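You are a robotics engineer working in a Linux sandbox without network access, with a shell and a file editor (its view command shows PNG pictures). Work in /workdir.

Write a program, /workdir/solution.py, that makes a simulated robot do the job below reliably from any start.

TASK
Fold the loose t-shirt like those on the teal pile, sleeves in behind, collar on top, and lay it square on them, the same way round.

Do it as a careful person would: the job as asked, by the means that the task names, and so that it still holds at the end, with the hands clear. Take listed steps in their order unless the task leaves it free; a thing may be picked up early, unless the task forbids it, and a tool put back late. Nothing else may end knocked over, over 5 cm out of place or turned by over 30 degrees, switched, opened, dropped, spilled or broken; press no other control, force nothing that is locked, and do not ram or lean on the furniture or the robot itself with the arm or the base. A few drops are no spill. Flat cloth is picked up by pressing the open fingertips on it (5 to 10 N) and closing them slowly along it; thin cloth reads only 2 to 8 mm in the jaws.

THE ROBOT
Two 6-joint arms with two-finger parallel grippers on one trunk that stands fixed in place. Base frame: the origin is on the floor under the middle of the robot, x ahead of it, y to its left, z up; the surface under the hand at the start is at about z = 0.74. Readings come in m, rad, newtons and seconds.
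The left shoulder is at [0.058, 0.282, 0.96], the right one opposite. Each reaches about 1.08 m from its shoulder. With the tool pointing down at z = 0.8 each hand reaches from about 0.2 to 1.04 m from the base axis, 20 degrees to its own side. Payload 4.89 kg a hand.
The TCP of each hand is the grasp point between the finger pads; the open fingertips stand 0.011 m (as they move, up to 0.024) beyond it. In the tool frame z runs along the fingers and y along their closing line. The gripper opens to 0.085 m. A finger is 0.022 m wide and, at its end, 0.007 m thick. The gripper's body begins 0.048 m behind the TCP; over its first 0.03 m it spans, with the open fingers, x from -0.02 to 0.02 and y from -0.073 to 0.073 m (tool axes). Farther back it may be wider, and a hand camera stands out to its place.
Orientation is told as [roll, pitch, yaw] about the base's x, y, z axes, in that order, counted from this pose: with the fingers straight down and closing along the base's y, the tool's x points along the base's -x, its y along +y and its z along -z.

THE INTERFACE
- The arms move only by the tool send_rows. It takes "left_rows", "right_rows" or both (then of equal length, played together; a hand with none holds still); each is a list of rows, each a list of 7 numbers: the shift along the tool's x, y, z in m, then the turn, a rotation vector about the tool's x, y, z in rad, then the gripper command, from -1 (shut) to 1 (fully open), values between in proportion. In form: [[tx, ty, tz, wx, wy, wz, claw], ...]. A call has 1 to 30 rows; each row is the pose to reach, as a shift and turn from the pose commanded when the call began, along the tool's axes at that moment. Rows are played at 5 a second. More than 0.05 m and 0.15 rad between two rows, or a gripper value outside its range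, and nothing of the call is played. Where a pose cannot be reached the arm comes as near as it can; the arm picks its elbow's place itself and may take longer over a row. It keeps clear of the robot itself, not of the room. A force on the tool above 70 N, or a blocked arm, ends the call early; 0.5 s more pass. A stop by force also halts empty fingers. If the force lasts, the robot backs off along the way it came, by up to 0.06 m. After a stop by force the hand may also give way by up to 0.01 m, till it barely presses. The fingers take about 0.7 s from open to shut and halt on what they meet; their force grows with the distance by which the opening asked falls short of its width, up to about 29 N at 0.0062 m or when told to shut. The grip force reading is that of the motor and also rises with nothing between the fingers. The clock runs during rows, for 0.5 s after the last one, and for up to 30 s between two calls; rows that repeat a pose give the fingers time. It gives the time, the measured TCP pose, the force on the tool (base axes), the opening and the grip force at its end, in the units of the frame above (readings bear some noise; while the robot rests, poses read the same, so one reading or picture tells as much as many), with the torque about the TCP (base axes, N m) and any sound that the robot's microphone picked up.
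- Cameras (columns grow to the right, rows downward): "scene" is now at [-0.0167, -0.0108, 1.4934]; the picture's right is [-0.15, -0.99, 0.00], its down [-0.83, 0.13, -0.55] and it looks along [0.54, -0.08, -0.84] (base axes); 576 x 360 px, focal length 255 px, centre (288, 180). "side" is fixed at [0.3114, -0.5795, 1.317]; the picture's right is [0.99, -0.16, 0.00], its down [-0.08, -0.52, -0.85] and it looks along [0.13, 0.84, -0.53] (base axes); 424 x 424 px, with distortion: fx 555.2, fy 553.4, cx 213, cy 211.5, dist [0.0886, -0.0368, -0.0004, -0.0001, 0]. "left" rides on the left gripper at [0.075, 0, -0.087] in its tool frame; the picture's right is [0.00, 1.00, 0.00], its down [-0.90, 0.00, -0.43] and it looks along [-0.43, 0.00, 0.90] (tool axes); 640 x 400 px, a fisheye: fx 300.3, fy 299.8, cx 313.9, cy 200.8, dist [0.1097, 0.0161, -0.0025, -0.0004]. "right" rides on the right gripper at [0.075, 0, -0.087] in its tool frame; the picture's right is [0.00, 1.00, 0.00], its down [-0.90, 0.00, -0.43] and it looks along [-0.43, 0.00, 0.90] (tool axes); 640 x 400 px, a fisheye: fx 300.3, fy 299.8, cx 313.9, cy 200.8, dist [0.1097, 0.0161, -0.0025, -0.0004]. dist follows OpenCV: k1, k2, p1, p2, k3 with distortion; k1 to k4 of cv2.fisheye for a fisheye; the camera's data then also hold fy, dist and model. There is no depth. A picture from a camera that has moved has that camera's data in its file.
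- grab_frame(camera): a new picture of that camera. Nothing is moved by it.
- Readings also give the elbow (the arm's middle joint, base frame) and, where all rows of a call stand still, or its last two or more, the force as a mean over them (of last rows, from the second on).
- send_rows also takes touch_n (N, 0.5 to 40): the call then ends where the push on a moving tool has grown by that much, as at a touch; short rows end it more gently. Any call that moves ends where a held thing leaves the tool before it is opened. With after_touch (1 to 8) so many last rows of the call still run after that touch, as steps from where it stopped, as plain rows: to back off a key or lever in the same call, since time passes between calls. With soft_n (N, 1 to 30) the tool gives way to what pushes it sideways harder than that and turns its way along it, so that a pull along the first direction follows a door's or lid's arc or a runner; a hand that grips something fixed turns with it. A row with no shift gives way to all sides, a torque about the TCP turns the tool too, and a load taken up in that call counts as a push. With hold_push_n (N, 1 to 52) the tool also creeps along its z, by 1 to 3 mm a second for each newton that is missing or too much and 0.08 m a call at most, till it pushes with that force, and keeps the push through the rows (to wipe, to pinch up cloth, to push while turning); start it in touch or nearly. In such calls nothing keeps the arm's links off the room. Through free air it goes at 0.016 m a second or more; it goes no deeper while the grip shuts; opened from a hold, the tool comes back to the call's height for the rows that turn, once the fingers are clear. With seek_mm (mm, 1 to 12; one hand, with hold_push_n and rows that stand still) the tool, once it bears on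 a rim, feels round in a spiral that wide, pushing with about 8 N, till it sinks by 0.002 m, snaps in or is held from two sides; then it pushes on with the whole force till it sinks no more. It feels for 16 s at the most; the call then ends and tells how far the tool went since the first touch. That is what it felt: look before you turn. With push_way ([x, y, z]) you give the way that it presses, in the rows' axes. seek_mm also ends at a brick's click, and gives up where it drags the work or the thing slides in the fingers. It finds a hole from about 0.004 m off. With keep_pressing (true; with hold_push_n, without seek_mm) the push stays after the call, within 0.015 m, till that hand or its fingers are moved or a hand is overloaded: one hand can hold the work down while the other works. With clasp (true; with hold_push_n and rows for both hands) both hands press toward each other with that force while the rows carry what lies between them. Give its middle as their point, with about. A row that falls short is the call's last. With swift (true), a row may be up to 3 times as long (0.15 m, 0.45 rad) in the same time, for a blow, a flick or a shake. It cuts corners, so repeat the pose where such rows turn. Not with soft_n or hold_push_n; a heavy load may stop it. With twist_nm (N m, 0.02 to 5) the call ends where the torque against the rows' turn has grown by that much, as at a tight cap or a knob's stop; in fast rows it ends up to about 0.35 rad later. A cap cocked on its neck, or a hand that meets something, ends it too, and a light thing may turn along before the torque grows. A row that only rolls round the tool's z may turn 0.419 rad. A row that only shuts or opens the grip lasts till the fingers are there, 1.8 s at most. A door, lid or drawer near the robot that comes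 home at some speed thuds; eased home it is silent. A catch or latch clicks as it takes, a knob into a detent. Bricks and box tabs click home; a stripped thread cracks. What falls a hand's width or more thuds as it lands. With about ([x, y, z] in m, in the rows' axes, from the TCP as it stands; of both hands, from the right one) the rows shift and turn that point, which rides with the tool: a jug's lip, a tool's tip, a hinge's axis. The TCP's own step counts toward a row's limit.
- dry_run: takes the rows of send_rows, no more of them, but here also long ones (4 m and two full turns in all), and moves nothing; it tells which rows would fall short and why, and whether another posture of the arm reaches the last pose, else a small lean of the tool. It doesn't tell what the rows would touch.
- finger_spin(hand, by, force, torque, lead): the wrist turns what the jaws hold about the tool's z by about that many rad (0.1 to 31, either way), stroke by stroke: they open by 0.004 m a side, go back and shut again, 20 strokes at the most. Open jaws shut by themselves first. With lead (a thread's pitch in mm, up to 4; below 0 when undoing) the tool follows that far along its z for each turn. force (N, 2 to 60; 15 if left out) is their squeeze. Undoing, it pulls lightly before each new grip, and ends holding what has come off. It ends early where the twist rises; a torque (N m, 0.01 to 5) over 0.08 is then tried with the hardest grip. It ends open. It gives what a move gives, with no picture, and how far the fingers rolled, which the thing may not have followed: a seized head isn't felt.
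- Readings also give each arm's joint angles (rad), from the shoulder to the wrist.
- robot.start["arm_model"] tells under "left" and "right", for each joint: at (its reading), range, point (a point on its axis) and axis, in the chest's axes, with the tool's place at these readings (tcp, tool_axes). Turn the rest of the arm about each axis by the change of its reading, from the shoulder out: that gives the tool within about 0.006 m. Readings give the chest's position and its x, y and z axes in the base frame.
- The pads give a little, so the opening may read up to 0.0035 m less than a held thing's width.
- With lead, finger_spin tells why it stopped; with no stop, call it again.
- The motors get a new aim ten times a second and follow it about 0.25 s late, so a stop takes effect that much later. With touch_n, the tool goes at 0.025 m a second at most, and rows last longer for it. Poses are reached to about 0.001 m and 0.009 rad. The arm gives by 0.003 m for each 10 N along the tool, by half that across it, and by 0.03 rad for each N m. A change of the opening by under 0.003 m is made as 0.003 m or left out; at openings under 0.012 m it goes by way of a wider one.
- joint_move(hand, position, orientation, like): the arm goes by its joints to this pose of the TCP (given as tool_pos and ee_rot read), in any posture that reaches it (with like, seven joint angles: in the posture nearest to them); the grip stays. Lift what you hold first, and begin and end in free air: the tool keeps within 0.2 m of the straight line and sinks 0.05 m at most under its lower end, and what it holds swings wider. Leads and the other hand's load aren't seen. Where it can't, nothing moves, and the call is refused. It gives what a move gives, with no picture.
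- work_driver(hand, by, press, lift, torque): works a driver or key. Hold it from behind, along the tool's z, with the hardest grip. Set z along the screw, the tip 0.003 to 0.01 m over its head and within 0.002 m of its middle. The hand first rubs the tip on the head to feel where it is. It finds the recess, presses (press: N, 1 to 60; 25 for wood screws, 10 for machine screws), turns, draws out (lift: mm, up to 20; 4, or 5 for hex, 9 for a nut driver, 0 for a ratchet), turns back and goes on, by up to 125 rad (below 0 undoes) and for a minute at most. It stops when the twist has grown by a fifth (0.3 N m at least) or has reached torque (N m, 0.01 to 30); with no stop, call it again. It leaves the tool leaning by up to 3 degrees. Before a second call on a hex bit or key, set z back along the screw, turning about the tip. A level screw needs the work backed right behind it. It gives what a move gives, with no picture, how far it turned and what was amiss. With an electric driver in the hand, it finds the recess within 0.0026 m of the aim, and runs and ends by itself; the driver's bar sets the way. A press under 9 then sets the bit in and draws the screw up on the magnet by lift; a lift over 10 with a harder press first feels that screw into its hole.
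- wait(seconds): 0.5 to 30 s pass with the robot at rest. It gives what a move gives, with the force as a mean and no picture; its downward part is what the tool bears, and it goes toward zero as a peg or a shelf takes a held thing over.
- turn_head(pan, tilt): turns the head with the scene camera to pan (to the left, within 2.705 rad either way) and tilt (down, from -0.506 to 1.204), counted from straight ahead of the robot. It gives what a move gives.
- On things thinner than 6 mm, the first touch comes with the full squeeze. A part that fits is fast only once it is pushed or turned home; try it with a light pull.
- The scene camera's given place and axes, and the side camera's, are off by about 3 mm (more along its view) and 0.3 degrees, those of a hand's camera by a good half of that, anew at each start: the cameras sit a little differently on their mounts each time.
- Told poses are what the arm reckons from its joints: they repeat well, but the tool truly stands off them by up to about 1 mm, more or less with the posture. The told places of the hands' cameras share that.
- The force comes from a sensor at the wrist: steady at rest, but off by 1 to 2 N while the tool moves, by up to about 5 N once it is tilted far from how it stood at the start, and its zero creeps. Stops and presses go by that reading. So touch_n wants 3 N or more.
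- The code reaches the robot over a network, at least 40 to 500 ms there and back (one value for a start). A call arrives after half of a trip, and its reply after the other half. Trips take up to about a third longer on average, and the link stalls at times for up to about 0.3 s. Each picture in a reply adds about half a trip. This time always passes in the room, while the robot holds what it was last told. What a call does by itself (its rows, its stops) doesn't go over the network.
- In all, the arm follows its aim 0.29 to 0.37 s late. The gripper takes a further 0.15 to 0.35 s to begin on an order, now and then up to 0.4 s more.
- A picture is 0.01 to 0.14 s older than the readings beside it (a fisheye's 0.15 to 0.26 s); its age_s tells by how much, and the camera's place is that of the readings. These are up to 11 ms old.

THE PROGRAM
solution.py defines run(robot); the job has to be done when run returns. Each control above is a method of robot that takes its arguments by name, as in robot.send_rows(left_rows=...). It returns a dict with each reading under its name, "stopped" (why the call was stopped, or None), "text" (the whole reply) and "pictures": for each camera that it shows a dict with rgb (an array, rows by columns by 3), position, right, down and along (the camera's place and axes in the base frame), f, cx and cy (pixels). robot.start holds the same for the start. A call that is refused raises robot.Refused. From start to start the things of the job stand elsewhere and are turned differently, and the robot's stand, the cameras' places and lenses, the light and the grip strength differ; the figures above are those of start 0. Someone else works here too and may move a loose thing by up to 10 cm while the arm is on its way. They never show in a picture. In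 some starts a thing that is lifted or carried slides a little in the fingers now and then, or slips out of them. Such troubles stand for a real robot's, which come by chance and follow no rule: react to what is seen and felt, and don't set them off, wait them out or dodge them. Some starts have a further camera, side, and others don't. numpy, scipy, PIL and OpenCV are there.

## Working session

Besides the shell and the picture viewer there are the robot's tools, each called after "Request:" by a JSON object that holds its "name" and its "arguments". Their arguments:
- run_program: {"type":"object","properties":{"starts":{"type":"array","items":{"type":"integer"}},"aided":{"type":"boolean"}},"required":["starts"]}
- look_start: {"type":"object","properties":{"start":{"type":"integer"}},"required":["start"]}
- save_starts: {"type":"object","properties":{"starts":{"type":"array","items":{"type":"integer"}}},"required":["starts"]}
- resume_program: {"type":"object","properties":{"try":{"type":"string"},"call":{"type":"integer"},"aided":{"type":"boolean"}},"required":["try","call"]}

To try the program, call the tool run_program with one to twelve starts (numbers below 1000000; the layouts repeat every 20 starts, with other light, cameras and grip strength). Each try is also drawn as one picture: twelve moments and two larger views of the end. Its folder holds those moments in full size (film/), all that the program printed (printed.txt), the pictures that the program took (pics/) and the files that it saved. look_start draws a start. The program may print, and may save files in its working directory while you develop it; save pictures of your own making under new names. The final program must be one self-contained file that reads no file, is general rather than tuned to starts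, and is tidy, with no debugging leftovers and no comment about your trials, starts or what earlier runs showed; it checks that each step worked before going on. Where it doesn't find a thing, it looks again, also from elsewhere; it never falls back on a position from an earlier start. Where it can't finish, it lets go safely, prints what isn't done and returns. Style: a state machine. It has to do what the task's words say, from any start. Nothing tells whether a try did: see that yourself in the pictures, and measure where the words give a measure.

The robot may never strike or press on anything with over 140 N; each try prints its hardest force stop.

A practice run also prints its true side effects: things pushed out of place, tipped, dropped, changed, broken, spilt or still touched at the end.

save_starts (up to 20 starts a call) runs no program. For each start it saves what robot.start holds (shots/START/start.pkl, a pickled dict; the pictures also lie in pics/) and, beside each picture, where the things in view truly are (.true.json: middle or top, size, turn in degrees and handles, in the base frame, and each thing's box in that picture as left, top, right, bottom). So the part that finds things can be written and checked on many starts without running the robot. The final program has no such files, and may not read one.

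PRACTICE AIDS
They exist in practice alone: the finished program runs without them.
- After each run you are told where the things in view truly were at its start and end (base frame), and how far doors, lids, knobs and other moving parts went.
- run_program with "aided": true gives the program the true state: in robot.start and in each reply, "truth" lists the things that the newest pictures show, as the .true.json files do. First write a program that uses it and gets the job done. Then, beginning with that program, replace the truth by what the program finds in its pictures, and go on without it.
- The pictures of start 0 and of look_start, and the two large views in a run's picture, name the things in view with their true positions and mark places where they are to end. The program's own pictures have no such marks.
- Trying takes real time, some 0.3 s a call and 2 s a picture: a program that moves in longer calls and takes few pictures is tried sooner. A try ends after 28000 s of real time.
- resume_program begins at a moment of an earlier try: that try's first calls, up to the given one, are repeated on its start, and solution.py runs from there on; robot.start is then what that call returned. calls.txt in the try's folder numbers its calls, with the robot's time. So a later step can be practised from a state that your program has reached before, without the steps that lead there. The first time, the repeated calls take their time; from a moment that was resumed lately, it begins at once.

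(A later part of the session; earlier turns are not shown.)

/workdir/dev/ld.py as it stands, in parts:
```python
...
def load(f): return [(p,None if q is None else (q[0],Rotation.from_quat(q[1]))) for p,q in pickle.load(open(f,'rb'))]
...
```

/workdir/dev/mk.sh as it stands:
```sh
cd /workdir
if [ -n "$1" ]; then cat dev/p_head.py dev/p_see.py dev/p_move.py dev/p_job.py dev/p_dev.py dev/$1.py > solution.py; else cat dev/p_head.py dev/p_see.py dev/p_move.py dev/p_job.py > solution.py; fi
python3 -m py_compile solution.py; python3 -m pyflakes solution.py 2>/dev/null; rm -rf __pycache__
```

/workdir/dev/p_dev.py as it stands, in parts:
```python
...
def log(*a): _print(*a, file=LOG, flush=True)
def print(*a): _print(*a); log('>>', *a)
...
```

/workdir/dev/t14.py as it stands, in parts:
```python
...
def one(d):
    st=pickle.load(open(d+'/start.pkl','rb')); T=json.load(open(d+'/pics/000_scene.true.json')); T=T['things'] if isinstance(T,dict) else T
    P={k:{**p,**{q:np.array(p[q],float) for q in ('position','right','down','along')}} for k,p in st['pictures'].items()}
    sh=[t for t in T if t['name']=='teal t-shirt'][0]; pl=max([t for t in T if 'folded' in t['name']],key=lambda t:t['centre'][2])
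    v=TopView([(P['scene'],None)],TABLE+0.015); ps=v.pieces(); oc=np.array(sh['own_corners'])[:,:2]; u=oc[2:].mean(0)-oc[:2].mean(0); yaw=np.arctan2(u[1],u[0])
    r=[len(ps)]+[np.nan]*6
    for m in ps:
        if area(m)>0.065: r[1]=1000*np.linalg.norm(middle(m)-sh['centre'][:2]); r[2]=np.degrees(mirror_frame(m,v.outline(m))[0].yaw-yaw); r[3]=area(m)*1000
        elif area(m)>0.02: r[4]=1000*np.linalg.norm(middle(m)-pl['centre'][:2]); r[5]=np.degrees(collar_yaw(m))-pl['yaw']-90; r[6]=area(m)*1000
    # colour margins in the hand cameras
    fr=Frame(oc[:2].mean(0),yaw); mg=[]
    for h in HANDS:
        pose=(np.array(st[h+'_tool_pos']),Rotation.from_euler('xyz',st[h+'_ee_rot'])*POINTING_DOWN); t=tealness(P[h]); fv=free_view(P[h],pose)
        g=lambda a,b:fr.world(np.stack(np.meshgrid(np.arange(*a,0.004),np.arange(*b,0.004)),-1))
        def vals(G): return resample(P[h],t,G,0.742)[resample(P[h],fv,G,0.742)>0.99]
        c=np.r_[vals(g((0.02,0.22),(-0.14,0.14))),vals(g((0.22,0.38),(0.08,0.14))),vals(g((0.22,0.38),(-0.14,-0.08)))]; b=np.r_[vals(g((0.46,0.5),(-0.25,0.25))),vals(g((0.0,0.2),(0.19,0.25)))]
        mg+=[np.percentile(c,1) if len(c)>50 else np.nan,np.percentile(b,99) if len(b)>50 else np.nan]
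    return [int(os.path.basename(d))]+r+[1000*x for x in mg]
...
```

```bash
cd /workdir && cat dev/p_head.py dev/p_see.py
```

```text
"""Folds the loose t-shirt and lays it on its pile.

The shirt stays face up. Both hands pinch it on a fold line and lift till the side hangs, then lay it
down again so that side and sleeve end up underneath; the other side follows. The strip is pinched across
its middle, hangs doubled, and is laid on the pile from the collar end to the fold.
"""
from collections import namedtuple

import cv2
import numpy as np
from scipy import ndimage, optimize
from scipy.spatial import cKDTree
from scipy.spatial.transform import Rotation

HANDS = ("left", "right")
SIDE = {"left": 1, "right": -1}
TABLE = 0.74
FINGER = 0.024  # from the TCP to the shut fingertips
OPEN = 0.085
MAX_ROWS = 30
EMPTY = 0.0015  # shut jaws that read less hold nothing
POINTING_DOWN = Rotation.from_matrix(np.diag([-1.0, 1.0, -1.0]))

CLEAR_HEIGHT = 0.13
LOOK_HEIGHT = 0.285
CARRY_HEIGHT = 0.29
HEADROOM = np.array([0.64, 0.2])  # a raised pair of hands stays within this x and y, clear of shelf and wall
PINCH_INSET = 0.022  # from hem and shoulder to the pinches on a side's fold line
TAPER = 0.002  # a fold line runs this far inward toward the shoulder, which spreads as it is laid on the pile
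MAX_STRAY = 0.024  # an outline that strays farther from what it should be is rumpled
MAX_TROUBLES = 8

CELL = 0.002
GRID = np.stack(np.meshgrid(np.arange(0.10, 1.06, CELL), np.arange(-0.72, 0.70, CELL), indexing="ij"), -1)

# A pinch: the opening that it starts from, its push (N), and the least thickness with all layers caught.
Pinch = namedtuple("Pinch", "opening push thickness")
OPEN_SIDE = Pinch(0.033, 7, 0.0035)
FOLDED_SIDE = Pinch(0.045, 9, 0.0035)
STRIP = Pinch(0.065, 10, 0.0055)

# A lift of a pinched side line: its way up, the pull outward at its end, and how far ahead it may be laid down.
# The points of a way are: outward from where the line lay, height, share of the outward lean.
Lift = namedtuple("Lift", "way pull shifts")
FIRST_TUCK = Lift(((-0.01, 0.03, 0), (-0.06, 0.11, 0)), 0.013, (0,))
SECOND_TUCK = FIRST_TUCK._replace(pull=0.007)
FULL_LIFT = Lift(((-0.01, 0.03, 0), (-0.12, 0.22, 0), (-0.28, 0.36, 0), (-0.27, 0.31, 0)), 0.04, (0, 0.05, 0.1))
TUCK_DOWN = ((-0.15, 0.17, 0), (-0.13, 0.14, 0), (-0.07, 0.07, 0.5), (-0.03, 0.03, 1))

# Ways over the pile: (ahead of where the fold is let go, height over the pile, share of the far leans).
LAY_DOWN = ((0.255, 0.255, 1), (0.25, 0.21, 1), (0.18, 0.155, 0.7), (0.092, 0.085, 0.3), (0.032, 0.038, 0), (0, 0.018, 0))
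LAY_AWAY = ((0.008, 0.058, 0), (0.08, 0.115, 0.25), (0.16, 0.19, 0.7))

# Leans of a pair of hands (see pair) to choose from at the far and the near end of the pile.
UPRIGHT = (0, 0, 0, 0)
FAR_LEANS = ((0.2, 0.2, 0.1, 0.1), (0.5, 0.2, 0.15, 0.05), (0.8, 0.2, 0.15, 0), (0.8, 0.2, 0.3, 0), (0.8, 0.3, 0.55, 0),
             (0.5, 0.5, 0.15, 0.05), (0.8, 0.6, 0.3, 0), (0.9, 0.6, 0.6, 0))
NEAR_LEANS = ((0, 0, 0.1, 0.1), (-0.1, -0.2, 0.15, 0.1), (-0.25, -0.3, 0.15, 0.15), (-0.2, -0.4, 0.3, 0),
              (-0.4, -0.4, 0.15, 0.1), (-0.2, -0.55, 0.3, 0), (-0.4, -0.55, 0.3, 0), (0.3, 0, 0.15, 0.1),
              (0.3, -0.3, 0.45, 0), (-0.55, -0.55, 0.45, 0))

# A folded shirt or a pile of them: the frame in its middle, its size, its outline in that frame, and a picture of it.
Stack = namedtuple("Stack", "frame length width height outline pic")

# Regions of a stack's top, as ranges along and across it: the print alone, and the print with the edges around it.
PRINT = ((-0.085, 0.065), (-0.07, 0.07))
PRINT_AND_EDGES = ((-0.135, 0.06), (-0.11, 0.11))


class Frame:
    """A frame on the table: 'along' runs from hem to collar, 'across' to the left."""

    def __init__(self, origin, yaw):
        self.origin, self.yaw = np.asarray(origin, float), float(yaw)
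        self.u = np.array([np.cos(yaw), np.sin(yaw)])
        self.v = np.array([-np.sin(yaw), np.cos(yaw)])

    def at(self, along, across):
        return self.origin + along * self.u + across * self.v

    def world(self, local):
        return self.origin + np.asarray(local) @ np.array([self.u, self.v])

    def local(self, points):
        return (np.asarray(points) - self.origin) @ np.array([self.u, self.v]).T

    def moved(self, along, across, turn=0.0):
        return Frame(self.at(along, across), self.yaw + turn)


def project(pic, points):
    """Pixel positions of base-frame points; far outside the picture if behind it."""
    d = np.asarray(points, float) - pic["position"]
    depth = d @ pic["along"]
    front = depth > 0.01
    depth = np.maximum(depth, 0.01)
    a, b = d @ pic["right"] / depth, d @ pic["down"] / depth
    if pic.get("model") == "fisheye":
        r = np.maximum(np.hypot(a, b), 1e-9)
        t = np.arctan(r)
        scale = t * (1 + sum(k * t ** (2 * i + 2) for i, k in enumerate(pic["dist"]))) / r
        a, b = a * scale, b * scale
    pixels = np.stack([pic["f"] * a + pic["cx"], pic.get("fy", pic["f"]) * b + pic["cy"]], -1)
    return np.where(front[..., None], pixels, -1e4).astype(np.float32)


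def resample(pic, image, xy, z):
    uv = project(pic, np.concatenate([xy, np.full(xy.shape[:-1] + (1,), z)], -1))
    return cv2.remap(image.astype(np.float32), uv[..., 0], uv[..., 1], cv2.INTER_LINEAR)


def tealness(pic):
    """Above zero on teal cloth, below zero elsewhere."""
    rgb = cv2.GaussianBlur(pic["rgb"].astype(np.float32), (0, 0), 0.8)
    r, g, b = np.moveaxis(rgb, -1, 0)
    pale = (np.abs(g - r) < 0.15 * g) & (b > 0.7 * g) & (g > 70)
    white = np.median(rgb[pale] / g[pale][:, None], 0) if pale.sum() > 500 else np.array([1.06, 1.0, 0.9])
    r, b = r / white[0], b / white[2]
    saturation, blueness = (g - r) / (g + r + 12), (b - g) / (g + r + 12)
    return np.minimum(saturation - 0.11, 3 * (0.42 * saturation - blueness))


def free_view(pic, pose):
    """The pixels of a picture that the camera's own gripper does not cover."""
    free = np.zeros(pic["rgb"].shape[:2], np.uint8)
    free[3:-3, 3:-3] = 1
    if pose is not None:
        position, rotation = pose
        section = [(x * w, y * h, z) for z, w, h in ((0.026, 0.013, 0.056), (-0.03, 0.024, 0.08), (-0.07, 0.03, 0.08))
                   for x in (-1, 1) for y in np.linspace(-1, 1, 7)]
        hull = cv2.convexHull(project(pic, position + rotation.apply(section)).astype(np.int32))
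        cv2.fillConvexPoly(free, hull, 0)
    return free


def area(mask):
    return mask.sum() * CELL ** 2


def middle(mask):
    return GRID[mask].mean(0)


class TopView:
    """Pictures merged into one map of the cloth, as seen from above at height z."""

    def __init__(self, shots, z):
        total, weight = np.zeros(GRID.shape[:2]), np.zeros(GRID.shape[:2])
        for pic, pose in shots:
            distance = np.hypot(np.linalg.norm(GRID - pic["position"][:2], axis=-1), pic["position"][2] - z)
            w = (resample(pic, free_view(pic, pose), GRID, z) > 0.99) / distance ** 8
            total += w * np.clip(resample(pic, tealness(pic), GRID, z), -0.1, 0.1)
            weight += w
        self.known = weight > 0
        cloth = ndimage.binary_opening(total > 0, iterations=2)
        self.cloth = ndimage.binary_fill_holes(cloth)

    def pieces(self):
        """Masks of the separate pieces of cloth, the largest first; touching ones are split."""
        depth = ndimage.distance_transform_edt(self.cloth) * CELL
        cores, count = ndimage.label(depth > 0.028)
        if not count:
            return []
        _, nearest = ndimage.distance_transform_edt(cores == 0, return_indices=True)
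        owner = cores[tuple(nearest)] * self.cloth
        found = []
        for k in range(1, count + 1):
            parts, _ = ndimage.label(owner == k)
            found.append(parts == parts[cores == k][0])
        return sorted((m for m in found if area(m) > 0.012), key=area, reverse=True)

    def nearest(self, point, within):
        """The piece whose middle is nearest to a point, or None."""
        close = [m for m in self.pieces() if np.linalg.norm(middle(m) - point) < within]
        return min(close, key=lambda m: np.linalg.norm(middle(m) - point), default=None)

    def outline(self, mask):
        """The points of a piece's border that were really seen to be its edge."""
        border = mask & ~ndimage.binary_erosion(self.cloth)
        return GRID[border & ndimage.binary_erosion(self.known, iterations=2)]

    def whole(self, mask):
        return not (ndimage.binary_dilation(mask, iterations=2) & ~self.known).any()


def mirror_frame(mask, outline):
    """The frame on a flat t-shirt's mirror axis with its origin on the hem, and the mean mismatch."""
    centre, tree = middle(mask), cKDTree(outline)

    def mismatch(p):
        frame = Frame(centre, p[0]).moved(0, p[1])
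        return np.minimum(tree.query(frame.world(frame.local(outline[::4]) * [1, -1]))[0], 0.03).mean()

    first = min(np.radians(np.arange(-90, 90, 3)), key=lambda yaw: mismatch([yaw, 0]))
    best = optimize.minimize(mismatch, [first, 0], method="Nelder-Mead",
                             options={"initial_simplex": [[first, 0], [first + 0.03, 0], [first, 0.005]], "xatol": 3e-4})
    frame = Frame(centre, best.x[0]).moved(0, best.x[1])
    points = frame.local(outline)
    if points[np.argmax(np.abs(points[:, 1])), 0] < 0:
        frame, points = frame.moved(0, 0, np.pi), -points
    hem = points[(points[:, 0] < 0) & (np.abs(points[:, 1]) < 0.1), 0]
    return frame.moved(np.median(hem), 0), best.fun


def box_of(mask, outline, yaw):
    """The rectangle through a piece's two long sides, near a given yaw: frame in its middle, length, width."""
    frame = Frame(middle(mask), yaw)
    for _ in range(3):
        points = frame.local(outline)
        low, high = points[:, 0].min(), points[:, 0].max()
        inner = np.abs(points[:, 0] - (low + high) / 2) < 0.33 * (high - low)
        sides = [np.polyfit(*points[inner & (sign * points[:, 1] > 0)].T, 1) for sign in (1, -1)]
        slope, offset = np.mean(sides, 0)
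        frame = frame.moved(0, offset, np.arctan(slope))
    along = frame.local(outline)[:, 0]
    low, high = np.percentile(along, [1, 99.5])
    return frame.moved((low + high) / 2, 0), high - low, sides[0][1] - sides[1][1]


def collar_yaw(mask):
    """The direction of the side of a folded shirt's bounding box that has the neck's notch."""
    points = GRID[mask]
    centre, _, angle = cv2.minAreaRect(points.astype(np.float32))

    def notch(yaw):
        along, across = Frame(centre, yaw).local(points).T
        reach = [along[(across > a) & (across < b)].max(initial=0)
                 for a, b in ((-0.07, -0.03), (-0.012, 0.012), (0.03, 0.07))]
        return min(reach[0], reach[2]) - reach[1]

    yaw = max(np.radians(angle + 90 * np.arange(4)), key=notch)
    return np.arctan2(np.sin(yaw), np.cos(yaw))


def register(model, frame, outline):
    """Shifts and turns a frame till the model points, given in it, lie on an outline; also gives their distances."""
    tree = cKDTree(outline)
    for scale in np.geomspace(0.04, 0.004, 60):
        distances, index = tree.query(frame.world(model))
        weights, seen = 1 / (1 + (distances / scale) ** 2), frame.local(outline[index])
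        pivot, goal = np.average(model, 0, weights), np.average(seen, 0, weights)
        spread = (weights[:, None] * (model - pivot)).T @ (seen - goal)
        frame = frame.moved(*goal, np.arctan2(spread[0, 1] - spread[1, 0], np.trace(spread))).moved(*-pivot)
    return frame, tree.query(frame.world(model))[0]


def top_height(shots, frame):
    """The height over the table at which two pictures of a folded shirt's middle agree best."""
    patch = frame.world(np.stack(np.meshgrid(*2 * [np.arange(-0.06, 0.06, CELL / 2)]), -1))

    def agreement(height):
        views = [resample(pic, pic["rgb"][..., 0], patch, TABLE + height).ravel() for pic, _ in shots]
        return np.corrcoef(views)[0, 1]

    return max(np.arange(0.0, 0.16, 0.001), key=agreement)


def strays(outline, model):
    """How far an outline strays from where it should be, a few odd points aside."""
    return np.percentile(cKDTree(model).query(outline)[0], 98)


def match(model, yaw, outline):
    """The frame that lays a model on a whole outline, and how far the outline strays from it."""
    frame, _ = register(model, Frame(outline.mean(0), yaw).moved(*-model.mean(0)), outline)
    return frame, strays(outline, frame.world(model))


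def changed_area(before, after, spots, radius):
    """The area around some spots, close to the cloth's earlier border, that has turned from cloth to table or back."""
    from_border = CELL * (ndimage.distance_transform_edt(before.cloth) + ndimage.distance_transform_edt(~before.cloth))
    around = np.min([np.linalg.norm(GRID - spot, axis=-1) for spot in spots], 0) < radius
    compared = around & before.known & after.known & (from_border > 0.009) & (from_border < 0.03)
    return area(ndimage.binary_opening(compared & (before.cloth != after.cloth)))


def teal_patch(pic, frame, along, across, height):
    """The cloth in a rectangle of a frame, seen from above."""
    local = np.stack(np.meshgrid(np.arange(*along, CELL), np.arange(*across, CELL), indexing="ij"), -1)
    return resample(pic, np.clip(tealness(pic), -0.05, 0.05) + 0.05, frame.world(local), TABLE + height)


def follow(stack, region, pic, height):
    """The frame at which a new picture shows a region of a stack's top, at a height, and how well the two agree."""
    (along, across), reach = np.array(region), np.array([-0.13, 0.13])
    template = teal_patch(stack.pic, stack.frame, along, across, stack.height)
    found = []
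    for turn in np.arange(-0.5, 0.51, 0.02):
        turned = stack.frame.moved(0, 0, turn)
        patch = teal_patch(pic, turned, along + reach, across + reach, height)
        scores = cv2.matchTemplate(patch, template, cv2.TM_CCOEFF_NORMED)
        shift = np.array(np.unravel_index(scores.argmax(), scores.shape)) * CELL + reach[0]
        found.append((turned.moved(*shift), scores.max()))
    return max(found, key=lambda f: f[1])
```

```bash
cd /workdir && cat dev/p_move.py
```

```text
class Trouble(Exception):
    """A step did not work out."""


class Slip(Trouble):
    """The robot has felt cloth leave a hand."""


def tool_pose(xy, height, yaw, lean=(0.0, 0.0)):
    """The TCP pose with the shut fingertips at a height over the table; lean is where the wrist tips to (rad)."""
    rotation = Rotation.from_rotvec([-lean[1], lean[0], 0]) * Rotation.from_euler("z", yaw) * POINTING_DOWN
    return np.array([xy[0], xy[1], TABLE + height]) - rotation.apply([0, 0, FINGER]), rotation


def pair(frame, apart, height, leans=UPRIGHT):
    """Both hands on either side of a frame's origin, closing along it.

    The leans are: backward for the left and the right hand, then outward for the two.
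    """
    return {h: tool_pose(frame.at(0, SIDE[h] * apart), height, frame.yaw - SIDE[h] * np.pi / 2,
                         -back * frame.u + SIDE[h] * out * frame.v)
            for h, back, out in zip(HANDS, leans[:2], leans[2:])}


class Hands:
    """Both arms, moved through stations: dicts that give each moving hand's pose."""

    def __init__(self, robot):
        self.robot, self.reply, self.settled = robot, robot.start, True
        self.opening = {h: self.width(h) for h in HANDS}

    def pose(self, hand):
        return (np.array(self.reply[hand + "_tool_pos"], float),
                Rotation.from_euler("xyz", self.reply[hand + "_ee_rot"]) * POINTING_DOWN)

    def tip(self, hand):
        """The place of the shut fingertips, with their height counted from the table."""
        position, rotation = self.pose(hand)
        return position + rotation.apply([0, 0, FINGER]) - [0, 0, TABLE]

    def width(self, hand):
        return self.reply[hand + "_grip_width"]

    def rows(self, hand, poses):
        position, rotation = self.pose(hand)
        back, claw = rotation.inv(), float(np.clip(2 * self.opening[hand] / OPEN - 1, -1, 1))
        return [[*back.apply(p - position).tolist(), *(back * r).as_rotvec().tolist(), claw] for p, r in poses]

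    def send(self, rows, **options):
        self.reply = self.robot.send_rows(**{h + "_rows": r for h, r in rows.items()}, **options)
        self.settled = False
        stopped = self.reply["stopped"]
        if stopped:
            raise (Slip if "left the tool" in stopped else Trouble)(stopped)

    def track(self, stations, step=None, count=None):
        """Poses on straight lines through the stations: at most a step apart, or else so many for each station."""
        hands = list(stations[0])
        last, track = {h: self.pose(h) for h in hands}, []
        for station in stations:
            shifts = {h: station[h][0] - last[h][0] for h in hands}
            turns = {h: (last[h][1].inv() * station[h][1]).as_rotvec() for h in hands}
            if step:
                count = 1 + int(max(max(np.linalg.norm(shifts[h]) / step, np.linalg.norm(turns[h]) / 0.13) for h in hands))
            track += [{h: (last[h][0] + t * shifts[h], last[h][1] * Rotation.from_rotvec(t * turns[h])) for h in hands}
                      for t in np.arange(1, count + 1) / count]
            last = station
        return track

    def distance(self, station):
        return max(np.linalg.norm(self.pose(h)[0] - station[h][0]) for h in station)

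    def move(self, stations, step=0.045, opening=None, exact=True):
        """Runs through the stations; falling short of them is a trouble only if exact."""
        track = self.track(stations, step)
        if opening is not None:
            self.opening.update({h: opening for h in stations[0]})
        while track:
            part, track = track[:MAX_ROWS], track[MAX_ROWS:]
            try:
                self.send({h: self.rows(h, [poses[h] for poses in part]) for h in part[0]})
            except Slip:
                if any(self.opening[h] == 0 and self.width(h) < EMPTY for h in part[0]):
                    raise
                reached = int(np.argmin([self.distance(poses) for poses in part]))
                track = (self.track(part[reached + 1:], step) if part[reached + 1:] else []) + track
                continue
            if self.distance(part[-1]) > 0.012:
                if exact:
                    raise Trouble("an arm fell short of its goal")
                return

    def to_height(self, heights, ahead=0.0, apart=0.0):
        """Moves hands up or down, and maybe forward or apart on the way."""
        self.move([{h: (self.pose(h)[0] + [ahead, SIDE[h] * apart, height - self.tip(h)[2]], self.pose(h)[1])
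                    for h, height in heights.items()}], 0.025, exact=False)

    def lowest(self):
        return min(self.tip(h)[2] for h in HANDS)

    def in_reach(self, stations):
        track = self.track(stations, count=MAX_ROWS // len(stations))
        rows = {h + "_rows": self.rows(h, [poses[h] for poses in track]) for h in stations[0]}
        try:
            return "fall short" not in self.robot.dry_run(**rows)["text"]
        except self.robot.Refused:
            return False

    def choose(self, options, route):
        """The first of some options whose route the arms can run; if possible, also a little to either side of it."""
        def widened(stations, by):
            return [{h: (position + [0, SIDE[h] * by, 0], rotation) for h, (position, rotation) in poses.items()}
                    for poses in stations]

        for margins in ((0.006, -0.006), (0,)):
            for option in options:
                if all(self.in_reach(widened(route(option), by)) for by in margins):
                    return option
        raise Trouble("the arms cannot reach the way that the cloth has to go")

    def jaws(self, openings, **options):
        """Works the fingers of both hands on the spot."""
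        self.opening = {h: openings[-1] for h in HANDS}
        self.send({h: [[0, 0, 0, 0, 0, 0, float(2 * w / OPEN - 1)] for w in openings] for h in HANDS}, **options)

    def shut(self, push):
        """Closes both hands slowly while their fingertips press on the cloth."""
        for _ in range(4):
            start = max(self.width(h) for h in HANDS)
            try:
                return self.jaws([*np.arange(0.012, start - 0.004, 0.007)[::-1], 0], hold_push_n=push)
            except Slip:
                pass

    def thickness(self):
        """The thinner of the two pinches, with the give of cloth and pads under the grip allowed for."""
        return min(self.width(h) + 3e-5 * self.reply[h + "_grip_force"] for h in HANDS)

    def carry(self, stations, step, exact=True):
        """Moves with cloth in both hands and checks that it is still there."""
        self.move(stations, step, exact=exact)
        if min(self.width(h) for h in HANDS) < EMPTY:
            raise Slip("the cloth slipped out of the fingers")

    def shot(self, camera):
        """A picture taken at rest, with the pose of the gripper that the camera rides on."""
        if not self.settled:
            self.reply, self.settled = self.robot.wait(seconds=0.5), True
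        pic = dict(self.robot.grab_frame(camera=camera)["pictures"][camera])
        pic.update({key: np.asarray(pic[key], float) for key in ("position", "right", "down", "along")})
        return pic, self.pose(camera) if camera in HANDS else None
```

```bash
cd /workdir && cat dev/p_job.py; cat dev/p_dev.py; cat dev/ld.py dev/v0.py
```

```text
class Job:
    """The state machine. Each state is a method that returns the next one, or None at the end."""

    def __init__(self, robot):
        self.robot, self.hands = robot, Hands(robot)
        self.shirt = None  # frame on the shirt's hem
        self.centre = None  # where the shirt's middle was seen last
        self.flat = None  # the flat shirt's outline in that frame
        self.view = None  # the newest view of the shirt
        self.pile = None
        self.tucked = ()  # the sides (1 left, -1 right) that lie folded under
        self.handled = None  # the side that was lifted last
        self.alarm = None  # the close view that last seemed to show the shirt moved
        self.laid = False  # whether the folded shirt has been put on the pile
        self.top = None  # the folded shirt, once it has been found askew on the pile
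        self.lost = True  # whether shirt or pile has to be searched for
        self.troubles = 0

    def run(self):
        state = self.find
        while state:
            try:
                state = state()
            except Exception as trouble:  # whatever it is, the hands must let go safely
                state = self.recover(trouble)

    # ---- states

    def find(self):
        """Finds shirt and pile roughly, looking again from other places till both have been seen."""
        shirt = pile = None
        for place in (None, (0.52, 0.1), (0.45, -0.2), (0.62, -0.1)):
            shots = []
            if place:
                self.robot.turn_head(pan=float(np.arctan2(place[1] - 0.15, place[0])), tilt=1.0)
                shots = self.look_with_both(Frame(place, 0), 0.13)
            view = TopView(shots + [self.hands.shot("scene")], TABLE + 0.015)
            for mask in view.pieces():
                if area(mask) > 0.065 and shirt is None:
                    shirt = mask, view.outline(mask)
                elif 0.02 < area(mask) <= 0.065 and pile is None:
                    pile = Frame(middle(mask), collar_yaw(mask))
            if shirt and pile:
                self.centre = middle(shirt[0])
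                self.shirt = self.shirt or mirror_frame(*shirt)[0]
                self.pile, self.lost = self.measure_stack(pile), False
                return self.inspect
        raise Trouble("the loose shirt and its pile are not both in sight")

    def inspect(self):
        """Looks how far the shirt is folded and picks the next step."""
        mask, outline = self.survey()
        if self.flat is None:
            frame, mismatch = mirror_frame(mask, outline)
            if mismatch > 0.006:
                raise Trouble("the shirt does not lie flat and open")
            self.shirt, self.flat = frame, frame.local(outline)
        fits = {tucked: match(self.model(tucked), self.shirt.yaw, outline) for tucked in ((), (1,), (-1,), (1, -1))}
        self.tucked = min(fits, key=lambda tucked: fits[tucked][1])
        frame, stray = fits[self.tucked]
        if stray > MAX_STRAY:
            return self.recover("the shirt lies rumpled", self.spread)
        self.shirt = frame
        if len(self.tucked) == 2:
            return self.stack
        if self.tucked:
            self.shirt, _ = register(self.flat[self.tucked[0] * self.flat[:, 1] < 0.04], frame, outline)
        return self.tuck

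    def tuck(self):
        """Folds the next side under, with its sleeve."""
        side = -self.tucked[0] if self.tucked else 1
        line = self.fold_line(side)
        self.lift_side(side, line, line, SECOND_TUCK if self.tucked else FIRST_TUCK, OPEN_SIDE)
        return self.inspect

    def spread(self):
        """Lifts a rumpled shirt by its good side till it hangs straight, and lays it out again."""
        mask = self.view.nearest(self.centre, 0.1)
        outline, fits = self.view.outline(mask), []
        for side in (-self.handled,) if self.handled else (1, -1):
            for tucked in ((), (side,)):
                model = self.model(tucked)
                frame, distances = register(model[side * model[:, 1] > 0.04], self.shirt, outline)
                fits.append((np.percentile(distances, 75), side, tucked, frame))
        misfit, side, tucked, self.shirt = min(fits, key=lambda fit: fit[0])
        if misfit > 0.01:
            return self.give_up("the shirt is too rumpled to be spread out")
        line = self.fold_line(side) - [0, side * 0.016 * len(tucked)]
        along, across = self.shirt.local(GRID[mask]).T
        ends = [along[np.abs(across - line[k, 1]) < 0.006] for k in (0, 1)]
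        if not all(len(end) for end in ends):
            return self.give_up("the shirt is too rumpled to be spread out")
        spots = np.column_stack([[ends[0].min() + PINCH_INSET, ends[1].max() - PINCH_INSET], line[:, 1]])
        self.lift_side(side, spots, line, FULL_LIFT, FOLDED_SIDE if tucked else OPEN_SIDE)
        self.handled = -side
        return self.inspect

    def stack(self):
        """Folds the strip in half and lays it on the pile."""
        self.pile = self.measure_stack(self.pile.frame)
        mask, outline = self.survey()
        if match(self.model(self.tucked), self.shirt.yaw, outline)[1] > MAX_STRAY:
            return self.inspect
        strip, length, width = box_of(mask, outline, self.shirt.yaw)
        crease = strip.moved(min(length / 2 - self.pile.length - 0.011, 0), 0)
        self.lay_on_pile(crease, width, 0.0)
        return self.verify

    def verify(self):
        """Checks that the pile has grown by a shirt, that its print lies over theirs, and that nothing hangs over."""
        self.let_go()
        self.hands.move([{"left": tool_pose((0.5, 0.1), 0.27, -1.2)}], opening=OPEN, exact=False)
        whole = self.measure_stack(self.pile.frame)
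        frame, agreement = follow(self.pile, PRINT, whole.pic, whole.height)
        if whole.height < self.pile.height + 0.01 or agreement < 0.6:
            return self.give_up("the shirt does not lie folded and face up on the pile")
        offset = self.pile.frame.local(frame.origin)
        stray = strays(whole.frame.world(whole.outline), frame.world(self.pile.outline))
        # An outline that fits very well shows the two together, even if the pile has been moved since.
        if stray < 0.02 or (stray < 0.034 and np.abs(offset).max() < 0.024):
            print("Done: the shirt lies folded on its pile.")
            return None
        fold_overhangs = offset[0] < -0.012
        if self.top or fold_overhangs:
            return self.give_up("the shirt does not lie square and cannot be taken up again")
        self.top = whole._replace(frame=frame)
        return self.recover("the shirt does not lie square on its pile", self.restack)

    def restack(self):
        """Takes the folded shirt up again by its fold and lays it on the pile anew."""
        self.look_with_both(Frame(self.centre, self.shirt.yaw), 0.13)
        self.lay_on_pile(self.top.frame.moved(0.012 - self.pile.length / 2, 0), self.pile.width, self.top.height)
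        return self.verify

    def recover(self, trouble, then=None):
        """Lets go and goes on with the given state, or else from a new look."""
        print(f"Trouble: {trouble}")
        self.let_go()
        self.troubles += 1
        if self.troubles >= MAX_TROUBLES:
            return self.give_up(trouble)
        if then:
            return then
        if self.laid:
            return self.verify
        return self.find if self.lost else self.inspect

    def give_up(self, reason):
        self.let_go()
        left = "squaring the shirt on the pile" if self.laid else "folding the shirt and laying it on the pile"
        print(f"Not done: {left} ({reason}).")

    # ---- looking

    def look_with_both(self, frame, apart):
        frame = Frame(np.minimum(frame.origin, HEADROOM), frame.yaw)
        heights = np.clip(self.hands.lowest(), CLEAR_HEIGHT, LOOK_HEIGHT), LOOK_HEIGHT
        self.hands.move([pair(frame, apart, height) for height in heights], opening=OPEN, exact=False)
        return [self.hands.shot(h) for h in HANDS]

    def survey(self):
        """The shirt's mask and outline, from both hands' cameras above it."""
        for apart in (0.13, 0.13, 0.17):
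            self.view = TopView(self.look_with_both(Frame(self.centre, self.shirt.yaw), apart), TABLE + 0.004)
            mask = self.view.nearest(self.centre, 0.2)
            if mask is None:
                break
            self.centre = middle(mask)
            if self.view.whole(mask):
                return mask, self.view.outline(mask)
        self.lost = True
        raise Trouble("the shirt is not where it was")

    def measure_stack(self, frame):
        """Measures the pile from two places above it, starting from a guess."""
        if self.hands.tip("right")[2] < 0.2:
            self.look_with_both(Frame(self.centre, self.shirt.yaw), 0.13)
        for _ in range(3):
            shots, first = [], min(0, HEADROOM[0] - frame.at(0.06, 0)[0])
            for along in (first, first + 0.08):
                above = tool_pose(frame.at(along, 0.058), LOOK_HEIGHT, frame.yaw + np.pi / 2, 0.14 * frame.v)
                self.hands.move([{"right": above}], opening=OPEN, exact=False)
                shots.append(self.hands.shot("right"))
            height = top_height(shots, frame)
            view = TopView(shots, TABLE + height - 0.008)
            mask = view.nearest(frame.origin, 0.15)
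            if mask is None:
                break
            guess, frame = frame, Frame(middle(mask), frame.yaw if self.pile else collar_yaw(mask))
            if view.whole(mask):
                outline = view.outline(mask)
                frame, length, width = box_of(mask, outline, frame.yaw)
                if np.linalg.norm(frame.origin - guess.origin) < 0.035 and abs(frame.yaw - guess.yaw) < 0.2:
                    return Stack(frame, length, width, height, frame.local(outline), shots[0][0])
        self.lost = True
        raise Trouble("the pile is not where it was")

    def fold_line(self, side):
        """The two pinch spots of a side's fold line, at the hem and the shoulder, in the shirt's frame."""
        across = self.pile.width / 2 - 0.001
        shoulder = self.flat[np.abs(np.abs(self.flat[:, 1]) - across + TAPER) < 0.004, 0].max()
        return np.array([[PINCH_INSET, side * across], [shoulder - PINCH_INSET, side * (across - TAPER)]])

    def model(self, tucked):
        """The outline that the shirt should have with these sides folded under."""
        points = self.flat
        for side in tucked:
            hem, shoulder = self.fold_line(side) + [[-PINCH_INSET, 0], [PINCH_INSET, -side * 0.004]]
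            points = np.vstack([points[side * points[:, 1] < side * shoulder[1]], np.linspace(hem, shoulder, 200)])
        return points

    # ---- handling

    def check_unmoved(self, radius):
        """Compares the cloth within a radius of the lowered hands with the last survey.

        Raised folds look shifted from so near, so it also passes if it looks as it did just before that survey.
        """
        close = TopView([self.hands.shot(h) for h in HANDS], TABLE + 0.004)
        spots, earlier = [self.hands.tip(h)[:2] for h in HANDS], [view for view in (self.view, self.alarm) if view]
        self.alarm = None
        if all(changed_area(view, close, spots, radius) > 0.009 * radius ** 2 for view in earlier):
            self.alarm = close
            raise Trouble("the shirt has been moved")

    def pinch(self, station, kind):
        """Pinches the cloth up from a station just over it, wider each time till all layers are caught.

        Gives the opening that did it.
        """
        for attempt in range(3):
            opening, push = kind.opening + 0.009 * attempt, kind.push + 2 * attempt
            self.hands.move([station], opening=opening)
            self.hands.jaws([opening] * 6, hold_push_n=push)
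            self.hands.shut(push)
            if self.hands.thickness() >= kind.thickness:
                return opening
            self.hands.jaws(np.linspace(0.015, opening, 5), hold_push_n=push)
        raise Trouble("the pinch keeps missing some of the layers")

    def lift_side(self, side, spots, line, lift, kind):
        """Lifts the shirt by two spots, held taut on a line, and lays it down with all outside that line underneath.

        It ends with a pull outward that smooths the shirt.
        """
        shirt, outward = self.shirt, side * self.shirt.v
        taut = line + [[-0.002, 0], [0.002, 0]]

        def station(order, places, out, height, lean=0):
            poses = {}
            for hand, place in zip(order, places + out * outward):
                back = np.clip((place[0] - HEADROOM[0]) / 0.25, 0, 0.8) if height > 0.2 else 0
                poses[hand] = tool_pose(place, height, shirt.yaw, 0.15 * lean * outward - [back, 0])
            return poses

        def over_spots(order, height):
            return station(order, shirt.world(spots), 0, height)

        def route(shift, order, end):
            first, *way = lift.way + TUCK_DOWN + ((end, 0.008, 1), (end + 0.012, 0.035, 1), (end + 0.01, 0.14, 0))
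            return ([station(order, shirt.world(taut), *first)]
                    + [station(order, shirt.world(taut) + [shift, 0], *point) for point in way])

        shift, order = self.hands.choose([(shift, order) for shift in lift.shifts for order in (HANDS[::-side], HANDS[::side])],
                                         lambda option: [over_spots(option[1], 0.0)] + route(*option, lift.pull))
        self.hands.move([over_spots(order, 0.06)], opening=kind.opening)
        self.check_unmoved(0.13)
        opening = self.pinch(over_spots(order, 0.012), kind)
        self.handled = side
        *carried, up, away = route(shift, order, lift.pull - (opening - kind.opening) / 2)
        try:
            self.hands.carry(carried, 0.025)
        except Slip:
            clearance = {h: [0, 0, 0.05 * (self.hands.width(h) < EMPTY)] for h in HANDS}
            self.hands.move([{h: (position + clearance[h], rotation) for h, (position, rotation) in poses.items()}
                             for poses in carried[-3:]], 0.025, exact=False)
            raise
        self.hands.jaws([0.02])
        self.hands.move([up, away], 0.03, exact=False)

    def lay_on_pile(self, crease, width, height):
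        """Pinches the shirt across a crease, lets it hang doubled, and lays it on the pile."""
        hands, apart, opening = self.hands, width / 2 - 0.024, STRIP.opening
        back = max(0.1, (crease.origin[0] - HEADROOM[0] + 0.04) / 0.25)
        hanging = pair(crease.moved(0.1 * self.laid, 0), apart, CARRY_HEIGHT, (back, back, 0.1, 0.1))

        def over_crease(leans, *overs):
            return [pair(crease, apart, height + over, leans) for over in overs]

        def route(way, far, near):
            fold = self.pile.frame.moved(opening / 2 - 0.013 - self.pile.length / 2, 0)
            return [pair(fold.moved(ahead, 0), apart, self.pile.height + over,
                         share * np.array(far) + (1 - share) * np.array(near)) for ahead, over, share in way]

        def plan(lead):
            beyond = self.pile.frame.at(self.pile.length / 2 + 0.05, -apart)[0] - HEADROOM[0] - 0.04
            clear = [leans for leans in FAR_LEANS if 0.3 * np.sin(leans[1]) > beyond]
            far = hands.choose(clear, lambda far: lead + route(LAY_DOWN[:2], far, far))
            return far, hands.choose(NEAR_LEANS, lambda near: lead + route(LAY_DOWN + LAY_AWAY, far, near))

        pinching = hands.choose((UPRIGHT,) + NEAR_LEANS, lambda leans: over_crease(leans, 0.06, -height / 2, 0.1))
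        leans = plan([hanging])
        hands.move(over_crease(pinching, 0.06), opening=opening)
        if not self.laid:
            self.check_unmoved(0.3)
        opening = self.pinch(*over_crease(pinching, 0.012), STRIP)
        hands.carry(over_crease(pinching, 0.1) + [hanging], 0.025)
        for _ in range(3):
            hands.carry(route(LAY_DOWN[:1], *leans), 0.025)
            pic, _ = hands.shot("right")
            frame, agreement = follow(self.pile, PRINT_AND_EDGES, pic, self.pile.height)
            if agreement < 0.7 or (np.linalg.norm(frame.origin - self.pile.frame.origin) < 0.008
                                   and abs(frame.yaw - self.pile.frame.yaw) < 0.06):
                break
            self.pile = self.pile._replace(frame=frame, pic=pic)
            leans = plan([])
        self.laid = True
        hands.carry(route(LAY_DOWN[1:], *leans), 0.02, exact=False)
        hands.jaws([0.028])
        hands.move(route(LAY_AWAY, *leans), 0.03, exact=False)

    def let_go(self):
        """Sets down what the hands hold, opens them and raises them clear of the cloth."""
        hands = self.hands

        def attempt(step, *arguments):
            try:
                step(*arguments)
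            except (Trouble, self.robot.Refused) as trouble:
                print(f"Trouble while letting go: {trouble}")

        def ground(hand):
            on_pile = self.pile and np.linalg.norm(hands.tip(hand)[:2] - self.pile.frame.origin) < 0.2
            return self.pile.height if on_pile else 0.0

        if any(hands.opening[h] == 0 for h in HANDS):
            attempt(hands.to_height, {h: ground(h) + 0.015 for h in HANDS})
            attempt(hands.jaws, [0.028])
        for ahead, apart in ((0, 0), (0.08, 0), (0, 0.05)):
            if hands.lowest() < CLEAR_HEIGHT:
                attempt(hands.to_height, {h: max(hands.tip(h)[2], CLEAR_HEIGHT + 0.03) for h in HANDS}, ahead, apart)


def run(robot):
    Job(robot).run()


import time, sys, pickle
T0 = time.time()
np.set_printoptions(suppress=True, precision=3, linewidth=200)
LOG = open('log.txt', 'a'); _print = print
def log(*a): _print(*a, file=LOG, flush=True)
def print(*a): _print(*a); log('>>', *a)
def things(r):
    T = r.get('truth') or []
    return T['things'] if isinstance(T, dict) else T
def layout(robot):
    C = [(0.539,-0.014),(0.506,0.06),(0.512,0.069),(0.478,0.013),(0.477,0.009),(0.497,0.13),(0.501,0.008),(0.54,0.176),(0.534,0.049),(0.511,-0.014),(0.512,0.068),(0.508,0.002),(0.514,-0.024),(0.481,0.11),(0.524,0.085),(0.504,0.043),(0.545,0.063),(0.526,0.066),(0.633,0.099),(0.457,0.084)]
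    t = [t for t in things(robot.start) if t['name'] == 'teal t-shirt']
    return int(np.argmin(np.linalg.norm(np.array(C)-t[0]['centre'][:2], axis=1))) if t else 0
def dump(name, shots):
    pickle.dump([(p, None if q is None else (q[0], q[1].as_quat())) for p, q in shots], open(name+'.pkl', 'wb'))
def ortho(pic, fr, z, a0, a1, w, res=0.001):
    A, B = np.meshgrid(np.arange(a1, a0, -res), np.arange(w, -w, -res), indexing='ij')
    return np.uint8(resample(pic, pic['rgb'], fr.world(np.stack([A, B], -1)), z))[..., ::-1].copy()
def shirt_line(T, fr):
    for t in T:
        if t['name'] == 'teal t-shirt':
            f = lambda p: [int(round(1000*x)) for x in (*fr.local(p[:2]), p[2]-TABLE)]
            return f"own {[f(p) for p in t['own_corners']]} neck {f(t['neck'])} hull {[f(p)[:2] for p in t['corners']]} top {t['top_z']} {t['lies_open']}".replace(', ', ',')
def pile_frame(T):
    P = [t for t in T if 'folded' in t['name'] and t['centre'][2] > 0.76]
    return Frame(P[0]['centre'][:2], np.radians(P[0]['yaw'] + 90)) if P else None
class Spy:
    def __init__(s, r): s.r = r; s.T = []; s.hook = None
    def __getattr__(s, n): return getattr(s.r, n)
    def grab_frame(s, **k):
        x = s.r.grab_frame(**k); s.T = things(x); return x
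    def dry_run(s, **k):
        x = s.r.dry_run(**k)
        if 'fall short' in x['text'] and s.verbose: log('  dry', x['text'][:400].replace('\n', ' '))
        return x
    verbose = False
    def send_rows(s, **k):
        if s.hook: k = s.hook(k)
        x = s.r.send_rows(**k)
        if x['stopped'] or 'out of reach' in x['text']: log('  !!', x['stopped'], [l[:200] for l in x['text'].split('\n') if 'reach' in l], [x[h + '_tool_pos'] for h in HANDS])
        return x
def wrap(cls, name, after):
    f = getattr(cls, name)
    def g(self, *a, **k):
        r = f(self, *a, **k); after(self, r, *a); return r
    setattr(cls, name, g)
SEEN = []
wrap(Hands, 'shot', lambda s, r, *a: SEEN.append(r))
grips = lambda b: ' '.join(f"{b.width(h)*1000:.1f}/{b.reply[h+'_grip_force']:.0f}" for h in HANDS)
wrap(Hands, 'shut', lambda s, r, *a: log('  pinch', grips(s), round(s.thickness() * 1000, 2)))
wrap(Hands, 'choose', lambda s, r, *a: log('  chose', r))
def after_stack(s, r, *a):
    tf = pile_frame(s.robot.T); s.tf = tf or getattr(s, 'tf', None); dump('stack%d' % len(SEEN), SEEN[-2:])
    log('  stack', np.round([r.length, r.width, r.height], 3), *([np.round(1000 * tf.local(r.frame.at(-r.length / 2, 0))), round(np.degrees(r.frame.yaw - tf.yaw), 1)] if tf else []))
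    if s.laid:
        fr = s.tf or s.pile.frame.moved(0.1145 - s.pile.length / 2, 0)
        log('END', shirt_line(s.robot.T, fr.moved(-0.1145, 0)))
        o = ortho(r.pic, fr, TABLE + 0.06, -0.15, 0.15, 0.15)[:300, :300].copy(); cv2.rectangle(o, (150 - 95, 150 - 114), (150 + 95, 150 + 114), (0, 0, 255)); cv2.imwrite('end.png', o)
wrap(Job, 'measure_stack', after_stack)
def after_inspect(s, r):
    dump('view%d' % len(SEEN), SEEN[-2:])
    log(f"inspect t={s.hands.reply['time']:.0f}", s.tucked, '->', r and r.__name__, shirt_line(s.robot.T, s.shirt))
wrap(Job, 'inspect', after_inspect)
_follow = follow
def follow(st, *a):
    r = _follow(st, *a); frame = st.frame; log('  follow', np.round(1000 * frame.local(r[0].origin)), round(r[0].yaw - frame.yaw, 2), round(r[1], 2)); return r
_match = match
def match(*a):
    r = _match(*a)
    if r[1] < 0.05: log('  stray', round(r[1] * 1000))
    return r
def run(robot):
    spy = Spy(robot); job = Job(spy); vary(layout(robot), spy, job); job.run(); log('wall', round(time.time() - T0))
exec(open('dev/p_head.py').read()+open('dev/p_see.py').read())
import pickle,glob,sys
np.set_printoptions(suppress=True,precision=3,linewidth=200)
def load(f): return [(p,None if q is None else (q[0],Rotation.from_quat(q[1]))) for p,q in pickle.load(open(f,'rb'))]
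def draw(v):
    o=np.zeros(GRID.shape[:2]+(3,),np.uint8); o[v.known]=90; o[v.cloth]=255; return o
def vary(k, spy, job): pass
```

```bash
cd /workdir && python3 - <<'E'
import json,glob
for d in sorted(glob.glob('shots/*')):
    T=json.load(open(d+'/pics/000_scene.true.json')); T=T['things'] if isinstance(T,dict) else T
    n=[t['name'] for t in T]
    if not any('folded' in x for x in n) or 'teal t-shirt' not in n: print(d,n)
E
```

```text
shots/637 ['teal t-shirt']
shots/864 ['teal t-shirt']
```

```bash
cd /workdir && cat dev/mont.py; python3 - <<'E'
import cv2,numpy as np
a=[cv2.imread(f'shots/{k}/pics/000_scene.png') for k in (637,864)]
cv2.imwrite('pics/m.png',np.hstack(a))
E
sed -i "s/pl=max(\[t for t in T if 'folded' in t\['name'\]\],key=lambda t:t\['centre'\]\[2\])/pl=max([t for t in T if 'folded' in t['name']],key=lambda t:t['centre'][2],default={'centre':[0,0,0],'yaw':0})/" dev/t14.py; time python3 dev/t14.py
```

```text
import sys,cv2,numpy as np
def mont(files,out,cols=3,w=640,h=400):
    ims=[]
    for f in files:
        im=cv2.imread(f) if isinstance(f,str) else f
        s=min(w/im.shape[1],h/im.shape[0]); im=cv2.resize(im,None,fx=s,fy=s,interpolation=cv2.INTER_AREA if s<1 else cv2.INTER_CUBIC)
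        c=np.zeros((h,w,3),np.uint8); c[:im.shape[0],:im.shape[1]]=im[:h,:w]
        if isinstance(f,str): cv2.putText(c,'/'.join(f.split('/')[-3::2]),(4,16),0,0.5,(0,0,255),1)
        ims.append(c)
    while len(ims)%cols: ims.append(ims[0]*0)
    cv2.imwrite(out,np.vstack([np.hstack(ims[i:i+cols]) for i in range(0,len(ims),cols)]))
if __name__=='__main__':
    mont(sys.argv[2:],'pics/m.png',int(sys.argv[1]))
start n dshirt dyaw area dpile dyaw area clothL tableL clothR tableR
[   0.    2.    5.   -1.  147.    1. -120.   36.   38. -109.   96. -111.]
[ 630.    2.   14.   -0.  151.    6.   -1.   41.  106. -100.  137. -105.]
[ 879.    2.   28.    1.  157.  578.    0.   43.  146.  -90.  167. -101.]
[0 0 0 0 0 0 0 0 0 1 0 1]
[[ 637.    2.   12.   -0.  152.  571. -120.   36.   54.  -90.  139. -107.]
 [ 864.    2.   11.   -0.  153.  578.  -80.   41.   70.  -97.  116. -103.]]
real	0m6.715s
user	0m11.213s
sys	0m1.871s
```

View /workdir/pics/m.png

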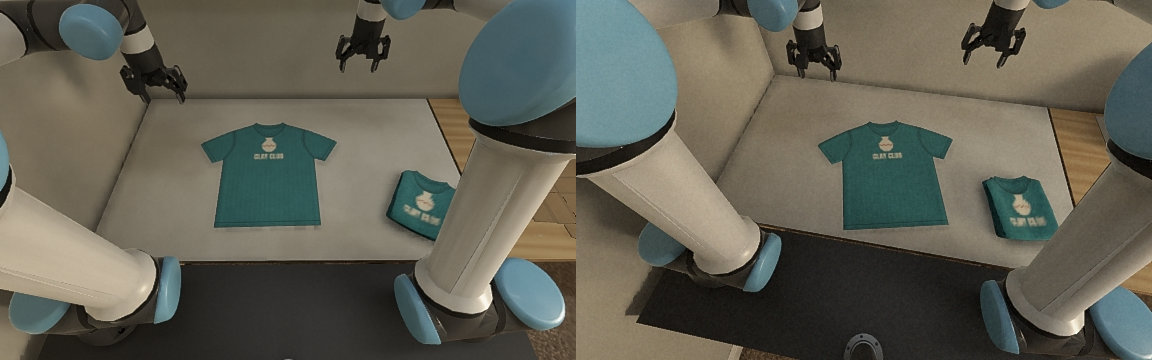

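```bash
cd /workdir && cat > dev/v3.py <<'E'
def vary(k, spy, job):
    f = job.hands.shot; n = [0]
    def shot(camera):
        pic, pose = f(camera)
        if camera == 'scene' and n[0] == 0:
            n[0] = 1; pic['rgb'] = np.full_like(pic['rgb'], 120); log('blanked the first scene picture')
        return pic, pose
    job.hands.shot = shot
E
sh dev/mk.sh v3
```

```text
(no output)
```

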